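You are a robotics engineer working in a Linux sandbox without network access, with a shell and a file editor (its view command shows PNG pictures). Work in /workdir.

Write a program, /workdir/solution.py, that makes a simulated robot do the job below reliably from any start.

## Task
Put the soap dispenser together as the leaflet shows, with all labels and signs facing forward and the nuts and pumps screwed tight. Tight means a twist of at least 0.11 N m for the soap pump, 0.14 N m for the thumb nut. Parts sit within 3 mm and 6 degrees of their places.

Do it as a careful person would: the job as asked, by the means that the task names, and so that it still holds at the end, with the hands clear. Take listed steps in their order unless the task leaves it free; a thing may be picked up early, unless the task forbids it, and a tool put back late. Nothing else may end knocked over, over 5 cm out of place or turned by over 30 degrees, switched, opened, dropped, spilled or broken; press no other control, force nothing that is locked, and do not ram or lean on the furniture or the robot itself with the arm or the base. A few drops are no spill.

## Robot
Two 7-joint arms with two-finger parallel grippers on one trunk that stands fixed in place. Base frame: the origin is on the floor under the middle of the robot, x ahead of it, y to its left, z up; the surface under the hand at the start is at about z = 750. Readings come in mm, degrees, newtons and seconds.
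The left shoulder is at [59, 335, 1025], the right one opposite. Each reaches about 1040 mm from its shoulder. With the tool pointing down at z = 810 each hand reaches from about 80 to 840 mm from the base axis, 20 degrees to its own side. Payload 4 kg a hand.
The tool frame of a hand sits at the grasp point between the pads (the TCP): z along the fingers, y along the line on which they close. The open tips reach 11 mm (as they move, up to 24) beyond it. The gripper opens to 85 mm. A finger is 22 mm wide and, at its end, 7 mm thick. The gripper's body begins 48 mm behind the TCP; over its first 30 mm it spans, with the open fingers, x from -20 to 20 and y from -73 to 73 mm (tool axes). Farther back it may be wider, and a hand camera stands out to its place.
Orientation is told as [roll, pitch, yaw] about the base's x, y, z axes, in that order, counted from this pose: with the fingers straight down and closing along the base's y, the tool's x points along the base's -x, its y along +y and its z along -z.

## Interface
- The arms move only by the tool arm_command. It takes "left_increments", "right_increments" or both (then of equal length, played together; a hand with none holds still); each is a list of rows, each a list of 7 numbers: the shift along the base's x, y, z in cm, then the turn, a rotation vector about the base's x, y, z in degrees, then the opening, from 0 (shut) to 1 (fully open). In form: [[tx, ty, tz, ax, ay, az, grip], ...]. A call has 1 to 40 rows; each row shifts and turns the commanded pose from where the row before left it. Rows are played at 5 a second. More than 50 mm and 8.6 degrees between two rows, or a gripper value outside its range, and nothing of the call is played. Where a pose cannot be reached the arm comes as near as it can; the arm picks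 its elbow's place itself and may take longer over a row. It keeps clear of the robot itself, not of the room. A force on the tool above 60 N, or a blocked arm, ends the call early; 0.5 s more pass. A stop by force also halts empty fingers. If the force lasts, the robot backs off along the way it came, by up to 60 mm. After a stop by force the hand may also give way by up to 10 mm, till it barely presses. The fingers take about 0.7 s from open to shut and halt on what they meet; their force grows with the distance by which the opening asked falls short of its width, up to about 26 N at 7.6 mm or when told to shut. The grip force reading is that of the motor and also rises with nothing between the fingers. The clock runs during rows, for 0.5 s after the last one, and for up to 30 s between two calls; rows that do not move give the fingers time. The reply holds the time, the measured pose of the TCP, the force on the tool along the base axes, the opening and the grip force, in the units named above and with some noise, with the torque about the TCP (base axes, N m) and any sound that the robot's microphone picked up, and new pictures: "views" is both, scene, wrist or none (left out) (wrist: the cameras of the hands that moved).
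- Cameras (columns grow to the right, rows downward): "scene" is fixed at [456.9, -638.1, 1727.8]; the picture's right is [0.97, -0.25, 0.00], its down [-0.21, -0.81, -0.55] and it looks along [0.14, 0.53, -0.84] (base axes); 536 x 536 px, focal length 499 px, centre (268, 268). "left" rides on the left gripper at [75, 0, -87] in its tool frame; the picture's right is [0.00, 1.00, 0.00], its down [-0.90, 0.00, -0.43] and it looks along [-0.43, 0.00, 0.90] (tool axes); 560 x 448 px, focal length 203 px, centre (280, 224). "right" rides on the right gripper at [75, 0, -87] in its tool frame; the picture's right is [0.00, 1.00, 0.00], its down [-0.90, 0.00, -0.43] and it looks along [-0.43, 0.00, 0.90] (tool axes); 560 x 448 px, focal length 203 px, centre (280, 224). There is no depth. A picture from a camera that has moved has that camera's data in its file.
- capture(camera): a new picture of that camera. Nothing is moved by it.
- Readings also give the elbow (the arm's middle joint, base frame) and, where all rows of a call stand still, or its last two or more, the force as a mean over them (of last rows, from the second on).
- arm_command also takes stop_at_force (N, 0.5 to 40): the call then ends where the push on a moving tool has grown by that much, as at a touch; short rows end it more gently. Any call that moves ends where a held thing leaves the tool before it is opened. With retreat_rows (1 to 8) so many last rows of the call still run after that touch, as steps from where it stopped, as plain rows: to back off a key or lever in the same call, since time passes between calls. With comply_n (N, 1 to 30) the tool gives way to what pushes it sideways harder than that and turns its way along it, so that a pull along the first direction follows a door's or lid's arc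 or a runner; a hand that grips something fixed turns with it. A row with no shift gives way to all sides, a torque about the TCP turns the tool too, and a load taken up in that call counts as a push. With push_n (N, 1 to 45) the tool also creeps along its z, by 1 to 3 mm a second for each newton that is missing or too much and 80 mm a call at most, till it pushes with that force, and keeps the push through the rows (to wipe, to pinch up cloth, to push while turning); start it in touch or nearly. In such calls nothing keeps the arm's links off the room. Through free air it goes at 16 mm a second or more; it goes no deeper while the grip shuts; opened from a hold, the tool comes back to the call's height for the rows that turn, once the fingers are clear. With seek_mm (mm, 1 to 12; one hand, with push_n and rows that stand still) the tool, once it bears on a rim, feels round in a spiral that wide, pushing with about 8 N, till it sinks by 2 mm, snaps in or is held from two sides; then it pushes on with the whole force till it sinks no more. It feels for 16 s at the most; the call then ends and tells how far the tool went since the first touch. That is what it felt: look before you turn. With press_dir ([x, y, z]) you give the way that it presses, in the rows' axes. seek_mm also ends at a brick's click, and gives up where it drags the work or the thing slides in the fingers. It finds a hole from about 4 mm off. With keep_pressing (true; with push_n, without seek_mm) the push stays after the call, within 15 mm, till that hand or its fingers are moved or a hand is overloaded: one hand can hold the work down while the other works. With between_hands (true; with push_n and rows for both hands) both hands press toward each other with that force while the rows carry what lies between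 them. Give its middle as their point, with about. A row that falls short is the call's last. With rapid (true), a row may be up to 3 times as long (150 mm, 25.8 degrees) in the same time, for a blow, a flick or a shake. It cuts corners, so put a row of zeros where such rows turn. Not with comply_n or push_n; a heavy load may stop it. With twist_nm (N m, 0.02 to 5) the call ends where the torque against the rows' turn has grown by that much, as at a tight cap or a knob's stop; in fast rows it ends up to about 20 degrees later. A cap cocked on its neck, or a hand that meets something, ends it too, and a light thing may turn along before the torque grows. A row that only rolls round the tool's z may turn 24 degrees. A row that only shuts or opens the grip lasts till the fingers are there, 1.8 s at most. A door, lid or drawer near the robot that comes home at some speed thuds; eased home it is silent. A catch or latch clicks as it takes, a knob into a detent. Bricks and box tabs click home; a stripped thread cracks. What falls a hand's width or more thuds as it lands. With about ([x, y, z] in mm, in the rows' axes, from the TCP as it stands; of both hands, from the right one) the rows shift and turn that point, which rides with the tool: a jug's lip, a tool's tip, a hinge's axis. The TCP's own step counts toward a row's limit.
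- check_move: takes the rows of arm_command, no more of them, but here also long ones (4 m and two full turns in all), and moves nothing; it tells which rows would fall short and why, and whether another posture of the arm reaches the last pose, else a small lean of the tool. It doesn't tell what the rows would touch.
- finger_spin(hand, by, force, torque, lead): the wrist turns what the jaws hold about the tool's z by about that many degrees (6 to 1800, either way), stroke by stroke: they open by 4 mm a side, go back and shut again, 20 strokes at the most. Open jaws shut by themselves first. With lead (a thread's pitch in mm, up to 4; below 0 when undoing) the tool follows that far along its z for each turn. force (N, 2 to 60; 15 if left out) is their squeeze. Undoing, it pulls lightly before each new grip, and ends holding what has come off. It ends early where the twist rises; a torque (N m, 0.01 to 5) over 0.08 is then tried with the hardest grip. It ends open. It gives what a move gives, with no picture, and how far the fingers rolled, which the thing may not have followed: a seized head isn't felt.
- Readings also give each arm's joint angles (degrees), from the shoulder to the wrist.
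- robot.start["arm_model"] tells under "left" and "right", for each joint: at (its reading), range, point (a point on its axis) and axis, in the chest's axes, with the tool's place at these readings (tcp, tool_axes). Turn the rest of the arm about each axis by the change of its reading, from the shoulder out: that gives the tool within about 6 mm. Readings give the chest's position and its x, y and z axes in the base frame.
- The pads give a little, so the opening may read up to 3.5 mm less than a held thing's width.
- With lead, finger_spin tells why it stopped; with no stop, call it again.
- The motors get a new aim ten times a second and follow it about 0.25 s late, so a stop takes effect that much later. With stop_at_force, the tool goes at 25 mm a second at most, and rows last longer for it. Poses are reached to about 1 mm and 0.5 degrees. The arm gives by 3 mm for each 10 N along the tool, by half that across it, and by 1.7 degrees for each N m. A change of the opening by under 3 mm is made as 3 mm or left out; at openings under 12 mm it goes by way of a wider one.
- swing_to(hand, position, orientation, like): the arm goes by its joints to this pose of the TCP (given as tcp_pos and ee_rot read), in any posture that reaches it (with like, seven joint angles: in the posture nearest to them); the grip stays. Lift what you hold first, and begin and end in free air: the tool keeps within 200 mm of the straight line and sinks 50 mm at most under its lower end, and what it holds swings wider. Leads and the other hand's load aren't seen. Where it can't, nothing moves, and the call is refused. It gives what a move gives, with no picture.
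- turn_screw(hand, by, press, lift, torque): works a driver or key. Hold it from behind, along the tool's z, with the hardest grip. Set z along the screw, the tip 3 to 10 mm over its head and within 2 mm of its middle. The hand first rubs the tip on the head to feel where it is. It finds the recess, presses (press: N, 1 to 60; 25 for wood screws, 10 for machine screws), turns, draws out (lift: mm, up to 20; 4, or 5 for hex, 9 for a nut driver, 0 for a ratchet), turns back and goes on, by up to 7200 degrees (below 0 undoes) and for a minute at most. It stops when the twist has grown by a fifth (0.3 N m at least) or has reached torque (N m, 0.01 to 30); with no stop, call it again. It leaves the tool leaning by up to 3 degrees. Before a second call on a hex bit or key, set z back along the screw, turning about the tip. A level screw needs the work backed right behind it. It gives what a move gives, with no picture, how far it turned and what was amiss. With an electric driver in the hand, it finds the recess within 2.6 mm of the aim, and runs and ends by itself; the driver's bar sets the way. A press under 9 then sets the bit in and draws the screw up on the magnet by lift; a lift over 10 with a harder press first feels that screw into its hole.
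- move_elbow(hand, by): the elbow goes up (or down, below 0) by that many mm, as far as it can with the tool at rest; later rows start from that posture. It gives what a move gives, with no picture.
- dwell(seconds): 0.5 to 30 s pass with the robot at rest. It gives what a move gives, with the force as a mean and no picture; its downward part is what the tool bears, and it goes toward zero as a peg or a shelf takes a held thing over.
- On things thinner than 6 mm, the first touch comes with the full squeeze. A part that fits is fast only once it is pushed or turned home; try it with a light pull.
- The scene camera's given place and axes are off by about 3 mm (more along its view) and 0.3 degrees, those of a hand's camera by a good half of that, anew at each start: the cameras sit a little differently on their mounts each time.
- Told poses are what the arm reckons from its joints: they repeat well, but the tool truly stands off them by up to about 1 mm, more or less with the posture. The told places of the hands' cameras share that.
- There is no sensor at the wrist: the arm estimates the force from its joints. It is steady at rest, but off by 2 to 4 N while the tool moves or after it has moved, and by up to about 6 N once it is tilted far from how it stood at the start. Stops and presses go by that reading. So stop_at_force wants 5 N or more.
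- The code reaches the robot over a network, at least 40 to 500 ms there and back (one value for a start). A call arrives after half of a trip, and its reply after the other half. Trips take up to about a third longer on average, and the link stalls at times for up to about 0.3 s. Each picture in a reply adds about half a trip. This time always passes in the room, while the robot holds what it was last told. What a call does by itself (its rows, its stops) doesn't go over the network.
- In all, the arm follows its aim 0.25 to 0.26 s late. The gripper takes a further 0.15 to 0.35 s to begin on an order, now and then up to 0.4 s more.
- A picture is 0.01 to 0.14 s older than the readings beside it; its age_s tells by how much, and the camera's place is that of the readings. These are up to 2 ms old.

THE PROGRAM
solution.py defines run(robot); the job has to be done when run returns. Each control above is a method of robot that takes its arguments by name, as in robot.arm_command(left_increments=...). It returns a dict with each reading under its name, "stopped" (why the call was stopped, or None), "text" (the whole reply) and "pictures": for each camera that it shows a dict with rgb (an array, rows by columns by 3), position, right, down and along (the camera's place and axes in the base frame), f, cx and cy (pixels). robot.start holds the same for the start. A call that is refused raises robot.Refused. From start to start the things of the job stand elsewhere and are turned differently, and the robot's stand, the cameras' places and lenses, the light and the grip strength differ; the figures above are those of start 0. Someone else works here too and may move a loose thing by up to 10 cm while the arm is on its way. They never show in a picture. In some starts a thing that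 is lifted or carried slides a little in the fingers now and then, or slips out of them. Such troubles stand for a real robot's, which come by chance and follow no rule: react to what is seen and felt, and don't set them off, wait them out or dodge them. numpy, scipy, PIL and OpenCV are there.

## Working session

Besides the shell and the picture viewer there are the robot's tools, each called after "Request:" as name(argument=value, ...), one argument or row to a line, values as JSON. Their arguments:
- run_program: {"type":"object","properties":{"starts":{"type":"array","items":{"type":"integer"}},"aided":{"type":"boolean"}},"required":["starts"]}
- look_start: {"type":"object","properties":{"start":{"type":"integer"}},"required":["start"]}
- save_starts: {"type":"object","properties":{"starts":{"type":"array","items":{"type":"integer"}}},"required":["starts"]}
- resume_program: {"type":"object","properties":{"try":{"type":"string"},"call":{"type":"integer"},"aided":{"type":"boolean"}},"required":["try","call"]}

Start 0 reads:
time: 0.0
left_tcp_pos: [497.0, 220.2, 1055.1]
left_ee_rot: [0.0, 0.0, 0.0]
left_ft_force: [0.0, 0.0, 0.0]
left_ft_torque: [0.0, 0.0, 0.0]
left_finger_gap: 85.2
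left_grip_force: 0.0
left_joint angles: [-7.7, 23.0, -33.0, 79.9, 12.5, 80.8, 154.8]
left_elbow: [218.1, 357.9, 1414.0]
right_tcp_pos: [389.5, -245.4, 1108.3]
right_ee_rot: [0.0, -0.1, 0.0]
right_ft_force: [0.0, 0.0, 0.0]
right_ft_torque: [0.0, 0.0, 0.0]
right_finger_gap: 85.2
right_grip_force: 0.1
right_joint angles: [-48.8, 21.1, -87.4, 89.9, 21.1, 89.1, 141.2]
right_elbow: [147.3, -447.1, 1420.0]
chest position: [0.1, 0.0, 1024.8]
chest axes: [[1.0, 0.0004, 0.0], [-0.0004, 1.0, 0.0], [0.0, 0.0, 1.0]]
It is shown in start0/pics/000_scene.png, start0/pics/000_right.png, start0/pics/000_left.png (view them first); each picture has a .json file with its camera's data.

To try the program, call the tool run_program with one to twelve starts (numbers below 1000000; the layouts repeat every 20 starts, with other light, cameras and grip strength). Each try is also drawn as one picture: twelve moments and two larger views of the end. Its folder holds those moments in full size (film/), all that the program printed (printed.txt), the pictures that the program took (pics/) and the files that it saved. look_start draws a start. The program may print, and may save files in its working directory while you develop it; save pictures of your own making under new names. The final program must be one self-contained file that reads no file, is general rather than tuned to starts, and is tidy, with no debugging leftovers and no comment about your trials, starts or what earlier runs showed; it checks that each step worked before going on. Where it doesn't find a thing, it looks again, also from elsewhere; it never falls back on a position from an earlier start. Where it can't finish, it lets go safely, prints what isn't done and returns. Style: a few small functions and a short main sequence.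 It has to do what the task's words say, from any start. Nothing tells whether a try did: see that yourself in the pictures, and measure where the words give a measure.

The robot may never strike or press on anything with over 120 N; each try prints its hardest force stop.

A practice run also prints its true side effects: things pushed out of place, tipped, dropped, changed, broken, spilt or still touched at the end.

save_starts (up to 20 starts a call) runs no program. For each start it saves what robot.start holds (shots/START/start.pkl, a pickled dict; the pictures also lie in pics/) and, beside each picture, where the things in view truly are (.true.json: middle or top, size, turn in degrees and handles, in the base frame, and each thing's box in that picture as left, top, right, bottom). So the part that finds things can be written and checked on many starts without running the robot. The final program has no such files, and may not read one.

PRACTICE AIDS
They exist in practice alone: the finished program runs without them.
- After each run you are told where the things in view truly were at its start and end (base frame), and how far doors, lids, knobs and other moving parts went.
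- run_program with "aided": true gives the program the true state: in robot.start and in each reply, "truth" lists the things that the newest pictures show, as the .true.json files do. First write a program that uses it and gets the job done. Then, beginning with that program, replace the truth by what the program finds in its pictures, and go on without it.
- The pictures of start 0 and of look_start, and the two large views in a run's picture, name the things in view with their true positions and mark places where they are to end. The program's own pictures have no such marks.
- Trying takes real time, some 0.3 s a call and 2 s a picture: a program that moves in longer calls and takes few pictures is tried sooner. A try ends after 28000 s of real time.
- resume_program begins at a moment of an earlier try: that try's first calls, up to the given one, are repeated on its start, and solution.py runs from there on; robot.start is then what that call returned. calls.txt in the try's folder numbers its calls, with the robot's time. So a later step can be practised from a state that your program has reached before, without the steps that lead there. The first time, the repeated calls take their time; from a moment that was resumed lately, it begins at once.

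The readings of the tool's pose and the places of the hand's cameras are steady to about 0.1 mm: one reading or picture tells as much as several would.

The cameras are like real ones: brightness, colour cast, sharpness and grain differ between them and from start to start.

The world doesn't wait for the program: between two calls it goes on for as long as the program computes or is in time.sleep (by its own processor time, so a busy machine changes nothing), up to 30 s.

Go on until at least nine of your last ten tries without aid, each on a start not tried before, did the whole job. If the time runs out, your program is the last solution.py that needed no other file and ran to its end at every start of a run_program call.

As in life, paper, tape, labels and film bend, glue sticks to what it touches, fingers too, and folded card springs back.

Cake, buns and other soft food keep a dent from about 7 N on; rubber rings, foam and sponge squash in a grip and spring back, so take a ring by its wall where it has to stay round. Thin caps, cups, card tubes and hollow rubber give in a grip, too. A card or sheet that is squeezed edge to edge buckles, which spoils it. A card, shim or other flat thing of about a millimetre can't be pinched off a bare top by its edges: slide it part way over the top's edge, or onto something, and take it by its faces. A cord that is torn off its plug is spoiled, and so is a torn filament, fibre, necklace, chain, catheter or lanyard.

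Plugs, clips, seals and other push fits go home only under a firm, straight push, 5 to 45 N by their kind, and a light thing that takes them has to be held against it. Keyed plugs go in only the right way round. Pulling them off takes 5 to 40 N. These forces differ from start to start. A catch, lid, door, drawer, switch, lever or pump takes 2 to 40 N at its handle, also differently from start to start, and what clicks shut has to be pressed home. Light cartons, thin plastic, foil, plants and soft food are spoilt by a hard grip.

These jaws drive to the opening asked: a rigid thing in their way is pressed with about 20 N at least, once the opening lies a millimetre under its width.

```bash
cd /workdir; ls -laR . | head -60; nproc; free -g; python3 -c "import numpy, scipy, cv2, PIL; print(numpy.__version__, scipy.__version__, cv2.__version__, PIL.__version__)"
```

```text
.:
total 16
drwxr-xr-x  4 agent agent 4096 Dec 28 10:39 .
drwxr-xr-x 22 root  root  4096 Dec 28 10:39 ..
drwxr-xr-x  2 agent agent 4096 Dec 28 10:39 pics
drwxr-xr-x  3 agent agent 4096 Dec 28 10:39 start0

./pics:
total 8
drwxr-xr-x 2 agent agent 4096 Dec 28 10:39 .
drwxr-xr-x 4 agent agent 4096 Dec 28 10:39 ..

./start0:
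total 12
drwxr-xr-x 3 agent agent 4096 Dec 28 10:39 .
drwxr-xr-x 4 agent agent 4096 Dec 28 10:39 ..
drwxr-xr-x 2 agent agent 4096 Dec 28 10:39 pics

./start0/pics:
total 1152
drwxr-xr-x 2 agent agent   4096 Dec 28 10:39 .
drwxr-xr-x 3 agent agent   4096 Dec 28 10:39 ..
-rw-r--r-- 1 agent agent    190 Jan  1  1970 000_left.json
-rw-r--r-- 1 agent agent 341077 Jan  1  1970 000_left.png
-rw-r--r-- 1 agent agent    194 Jan  1  1970 000_right.json
-rw-r--r-- 1 agent agent 334706 Jan  1  1970 000_right.png
-rw-r--r-- 1 agent agent    196 Jan  1  1970 000_scene.json
-rw-r--r-- 1 agent agent 476143 Jan  1  1970 000_scene.png
2
               total        used        free      shared  buff/cache   available
Mem:               3           0           3           0           0           3
Swap:              0           0           0
2.3.5 1.16.1 4.12.0 12.3.0
```

View /workdir/start0/pics/000_scene.png

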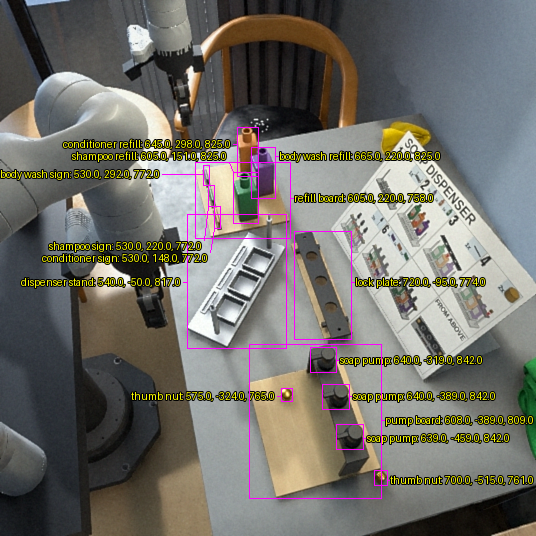

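View /workdir/start0/pics/000_right.png

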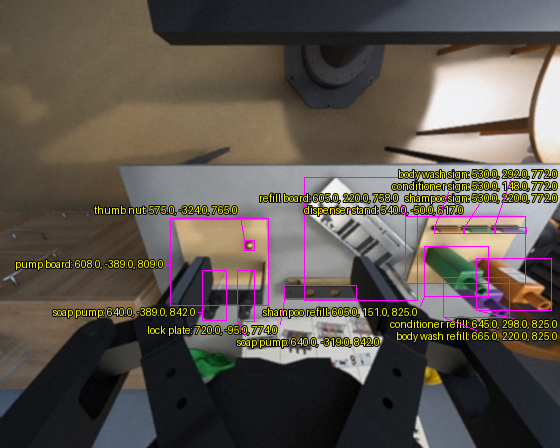

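View /workdir/start0/pics/000_left.png

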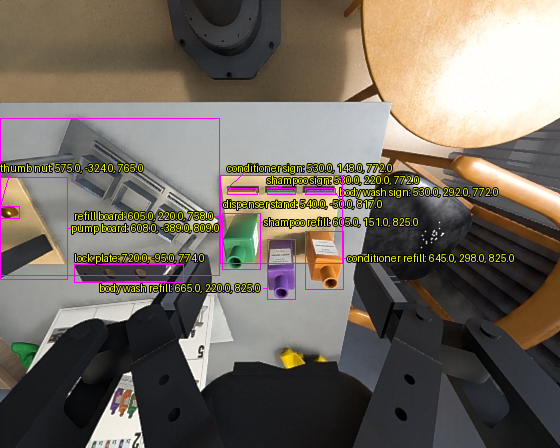

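Request:
save_starts(
  starts=[0,1,2,3,4,5,6,7,8,9,10,11,12,13,14,15,16,17,18,19],
)

```text
shots/0: start.pkl, pics/000_scene.true.json, pics/000_right.true.json, pics/000_left.true.json
shots/1: start.pkl, pics/000_scene.true.json, pics/000_right.true.json, pics/000_left.true.json
shots/2: start.pkl, pics/000_scene.true.json, pics/000_right.true.json, pics/000_left.true.json
shots/3: start.pkl, pics/000_scene.true.json, pics/000_right.true.json, pics/000_left.true.json
shots/4: start.pkl, pics/000_scene.true.json, pics/000_right.true.json, pics/000_left.true.json
shots/5: start.pkl, pics/000_scene.true.json, pics/000_right.true.json, pics/000_left.true.json
shots/6: start.pkl, pics/000_scene.true.json, pics/000_right.true.json, pics/000_left.true.json
shots/7: start.pkl, pics/000_scene.true.json, pics/000_right.true.json, pics/000_left.true.json
shots/8: start.pkl, pics/000_scene.true.json, pics/000_right.true.json, pics/000_left.true.json
shots/9: start.pkl, pics/000_scene.true.json, pics/000_right.true.json, pics/000_left.true.json
shots/10: start.pkl, pics/000_scene.true.json, pics/000_right.true.json, pics/000_left.true.json
shots/11: start.pkl, pics/000_scene.true.json, pics/000_right.true.json, pics/000_left.true.json
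shots/12: start.pkl, pics/000_scene.true.json, pics/000_right.true.json, pics/000_left.true.json
shots/13: start.pkl, pics/000_scene.true.json, pics/000_right.true.json, pics/000_left.true.json
shots/14: start.pkl, pics/000_scene.true.json, pics/000_right.true.json, pics/000_left.true.json
shots/15: start.pkl, pics/000_scene.true.json, pics/000_right.true.json, pics/000_left.true.json
shots/16: start.pkl, pics/000_scene.true.json, pics/000_right.true.json, pics/000_left.true.json
shots/17: start.pkl, pics/000_scene.true.json, pics/000_right.true.json, pics/000_left.true.json
shots/18: start.pkl, pics/000_scene.true.json, pics/000_right.true.json, pics/000_left.true.json
shots/19: start.pkl, pics/000_scene.true.json, pics/000_right.true.json, pics/000_left.true.json
```

```bash
cd /workdir; cat start0/pics/*.json; ls -R shots | head -40
```

```text
{"position": [422.4, 220.4, 1142.9], "right": [-0.0014, 1.0, 0.0011], "down": [0.9019, 0.0009, 0.432], "along": [0.432, 0.0016, -0.9019], "f": 202.9, "cx": 280.0, "cy": 224.0, "age_s": 0.12}{"position": [314.6, -244.8, 1194.5], "right": [-0.0009, 1.0, 0.0008], "down": [0.9013, 0.0004, 0.4332], "along": [0.4332, 0.0011, -0.9013], "f": 202.9, "cx": 280.0, "cy": 224.0, "age_s": 0.112}{"position": [456.9, -638.1, 1727.8], "right": [0.969, -0.2472, 0.0], "down": [-0.2068, -0.8106, -0.5478], "along": [0.1354, 0.5308, -0.8366], "f": 498.6, "cx": 268.0, "cy": 268.0, "age_s": 0.107}shots:
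0
1
10
11
12
13
14
15
16
17
18
19
2
3
4
5
6
7
8
9

shots/0:
pics
start.pkl

shots/0/pics:
000_left.json
000_left.png
000_left.true.json
000_right.json
000_right.png
000_right.true.json
000_scene.json
000_scene.png
000_scene.true.json

shots/1:
pics
start.pkl
```

```bash
cd /workdir; cat shots/0/pics/000_scene.true.json; echo; python3 -c "
import pickle
s=pickle.load(open('shots/0/start.pkl','rb'))
for k,v in s.items():
    if k=='pictures':
        for c,p in v.items(): print(c,{a:(b.shape if hasattr(b,'shape') and b.ndim>1 else b) for a,b in p.items()})
    else: print(k,v)
"
```

```text
{"time_s": 0.0, "things": [{"name": "dispenser stand", "centre": [540.0, -50.0, 817.0], "size": [290.0, 100.0, 135.0], "yaw": -131.0, "tilt": 0, "foot_top_z": [750.0, 885.0], "box": [187, 214, 286, 348]}, {"name": "shampoo refill", "centre": [605.0, 151.0, 825.0], "size": [48.0, 48.0, 135.0], "yaw": -177.0, "tilt": 0, "foot_top_z": [758.0, 893.0], "box": [233, 172, 258, 223]}, {"name": "shampoo sign", "centre": [530.0, 220.0, 772.0], "size": [52.0, 4.0, 28.0], "yaw": -90.0, "tilt": 0, "foot_top_z": [758.0, 786.0], "box": [208, 185, 214, 206]}, {"name": "conditioner refill", "centre": [645.0, 298.0, 825.0], "size": [48.0, 48.0, 135.0], "yaw": -95.0, "tilt": 0, "foot_top_z": [758.0, 893.0], "box": [237, 127, 258, 176]}, {"name": "conditioner sign", "centre": [530.0, 148.0, 772.0], "size": [52.0, 4.0, 28.0], "yaw": -90.0, "tilt": 0, "foot_top_z": [758.0, 786.0], "box": [214, 206, 220, 228]}, {"name": "body wash refill", "centre": [665.0, 220.0, 825.0], "size": [48.0, 48.0, 135.0], "yaw": -87.0, "tilt": 0, "foot_top_z": [758.0, 893.0], "box": [251, 147, 275, 198]}, {"name": "body wash sign", "centre": [530.0, 292.0, 772.0], "size": [52.0, 4.0, 28.0], "yaw": -90.0, "tilt": 0, "foot_top_z":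 [758.0, 786.0], "box": [203, 165, 209, 185]}, {"name": "lock plate", "centre": [720.0, -95.0, 774.0], "size": [280.0, 44.0, 8.0], "yaw": -90.0, "tilt": 0, "foot_top_z": [770.0, 778.0], "box": [294, 231, 351, 339]}, {"name": "soap pump", "centre": [640.0, -319.0, 842.0], "size": [32.0, 48.0, 144.0], "yaw": -90.0, "tilt": 0, "foot_top_z": [770.0, 914.0], "box": [310, 347, 336, 372]}, {"name": "soap pump", "centre": [640.0, -389.0, 842.0], "size": [32.0, 48.0, 144.0], "yaw": -90.0, "tilt": 0, "foot_top_z": [770.0, 914.0], "box": [322, 384, 349, 409]}, {"name": "soap pump", "centre": [639.0, -459.0, 842.0], "size": [32.0, 48.0, 144.0], "yaw": -90.0, "tilt": 0, "foot_top_z": [770.0, 914.0], "box": [336, 424, 363, 449]}, {"name": "thumb nut", "centre": [700.0, -515.0, 761.0], "size": [22.0, 22.0, 15.0], "yaw": 26.0, "tilt": 86, "foot_top_z": [746.0, 776.0], "box": [374, 470, 387, 485]}, {"name": "thumb nut", "centre": [575.0, -324.0, 765.0], "size": [22.0, 22.0, 15.0], "yaw": 157.0, "tilt": 0, "foot_top_z": [758.0, 773.0], "box": [281, 388, 292, 401]}, {"name": "refill board", "centre": [605.0, 220.0, 758.0], "size": [230.0, 200.0, 16.0], "yaw": -90.0, "tilt": 0, "foot_top_z": [750.0, 766.0], "box": [195, 162, 290, 238]}, {"name": "pump board", "centre": [608.0, -389.0, 809.0], "size": [220.0, 200.0, 118.0], "yaw": -90.0, "tilt": 0, "foot_top_z": [750.0, 868.0], "box": [249, 344, 381, 498]}]}
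stopped None
text time: 0.0
left_tcp_pos: [497.0, 220.2, 1055.1]
left_ee_rot: [0.0, 0.0, 0.0]
left_ft_force: [0.0, 0.0, 0.0]
left_ft_torque: [0.0, 0.0, 0.0]
left_finger_gap: 85.2
left_grip_force: 0.0
left_joint angles: [-7.7, 23.0, -33.0, 79.9, 12.5, 80.8, 154.8]
left_elbow: [218.1, 357.9, 1414.0]
right_tcp_pos: [389.5, -245.4, 1108.3]
right_ee_rot: [0.0, -0.1, 0.0]
right_ft_force: [0.0, 0.0, 0.0]
right_ft_torque: [0.0, 0.0, 0.0]
right_finger_gap: 85.2
right_grip_force: 0.1
right_joint angles: [-48.8, 21.1, -87.4, 89.9, 21.1, 89.1, 141.2]
right_elbow: [147.3, -447.1, 1420.0]
chest position: [0.1, 0.0, 1024.8]
chest axes: [[1.0, 0.0004, 0.0], [-0.0004, 1.0, 0.0], [0.0, 0.0, 1.0]]
time 0.0
left_tcp_pos [497.0, 220.2, 1055.1]
left_ee_rot [0.0, 0.0, 0.0]
left_ft_force [0.0, 0.0, 0.0]
left_ft_torque [0.0, 0.0, 0.0]
left_finger_gap 85.2
left_grip_force 0.0
left_joint angles [-7.7, 23.0, -33.0, 79.9, 12.5, 80.8, 154.8]
left_elbow [218.1, 357.9, 1414.0]
right_tcp_pos [389.5, -245.4, 1108.3]
right_ee_rot [0.0, -0.1, 0.0]
right_ft_force [0.0, 0.0, 0.0]
right_ft_torque [0.0, 0.0, 0.0]
right_finger_gap 85.2
right_grip_force 0.1
right_joint angles [-48.8, 21.1, -87.4, 89.9, 21.1, 89.1, 141.2]
right_elbow [147.3, -447.1, 1420.0]
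chest position [0.1, 0.0, 1024.8]
chest axes [[1.0, 0.0004, 0.0], [-0.0004, 1.0, 0.0], [0.0, 0.0, 1.0]]
scene {'position': array([ 456.9, -638.1, 1727.8]), 'right': array([ 0.969 , -0.2472,  0.    ]), 'down': array([-0.2068, -0.8106, -0.5478]), 'along': array([ 0.1354,  0.5308, -0.8366]), 'f': 498.6, 'cx': 268.0, 'cy': 268.0, 'age_s': 0.107, 'rgb': (536, 536, 3)}
right {'position': array([ 314.6, -244.8, 1194.5]), 'right': array([-9.e-04,  1.e+00,  8.e-04]), 'down': array([9.013e-01, 4.000e-04, 4.332e-01]), 'along': array([ 0.4332,  0.0011, -0.9013]), 'f': 202.9, 'cx': 280.0, 'cy': 224.0, 'age_s': 0.112, 'rgb': (448, 560, 3)}
left {'position': array([ 422.4,  220.4, 1142.9]), 'right': array([-0.0014,  1.    ,  0.0011]), 'down': array([9.019e-01, 9.000e-04, 4.320e-01]), 'along': array([ 0.432 ,  0.0016, -0.9019]), 'f': 202.9, 'cx': 280.0, 'cy': 224.0, 'age_s': 0.12, 'rgb': (448, 560, 3)}
arm_model {'left': {'at': [-7.73, 22.95, -33.04, 79.9, 12.5, 80.76, 154.8], 'range': [[-175.0, 175.0], [-126.0, 126.0], [-175.0, 175.0], [2.0, 145.0], [-175.0, 175.0], [-117.0, 117.0], [-175.0, 175.0]], 'point': [[60.0, 330.0, -128.4], [59.3, 335.3, 0.0], [139.7, 352.7, 193.7], [218.6, 358.0, 388.8], [402.2, 264.6, 356.7], [496.8, 219.9, 339.8], [496.8, 219.9, 172.3]], 'axis': [[0.0, 0.0, -1.0], [-0.1345, 0.9909, 0.0], [0.3864, 0.0524, 0.9208], [0.3848, 0.8982, -0.2126], [0.893, -0.4206, -0.1603], [0.4262, 0.9046, 0.001], [0.0007, 0.0008, -1.0]], 'slides': [False, False, False, False, False, False, False], 'tcp': [496.9, 220.0, 30.3], 'tool_axes': [[-1.0, 0.0005, -0.0007], [0.0005, 1.0, 0.0008], [0.0007, 0.0008, -1.0]]}, 'right': {'at': [-48.83, 21.12, -87.41, 89.86, 21.14, 89.07, 141.25], 'range': [[-175.0, 175.0], [-126.0, 126.0], [-175.0, 175.0], [2.0, 145.0], [-175.0, 175.0], [-117.0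, 117.0], [-175.0, 175.0]], 'point': [[60.0, -330.0, -128.4], [56.0, -333.5, 0.0], [101.1, -394.8, 196.3], [147.3, -447.2, 394.8], [306.2, -312.2, 394.2], [388.8, -245.8, 392.7], [389.0, -245.6, 225.2]], 'axis': [[0.0, 0.0, 1.0], [0.7527, 0.6583, 0.0], [-0.2372, 0.2712, -0.9328], [-0.5794, 0.7312, 0.3599], [-0.7803, -0.6252, 0.014], [-0.6253, 0.7804, -0.0008], [-0.0022, -0.0007, 1.0]], 'slides': [False, False, False, False, False, False, False], 'tcp': [389.3, -245.5, 83.2], 'tool_axes': [[-1.0, 0.0008, -0.0022], [0.0008, 1.0, 0.0007], [0.0022, 0.0007, -1.0]]}}
```

```bash
cd /workdir; mkdir -p tmp; python3 -c "
from PIL import Image
for k in range(0,20,6):
    im=Image.new('RGB',(536*3,536*2))
    for i in range(6):
        if k+i<20: im.paste(Image.open(f'shots/{k+i}/pics/000_scene.png'),(536*(i%3),536*(i//3)))
    im.save(f'tmp/scenes{k}.png')
im=Image.open('shots/0/pics/000_scene.png').crop((150,100,536,520)).resize((386*3,420*3),Image.LANCZOS); im.save('tmp/s0.png')
"
```

```text
(no output)
```

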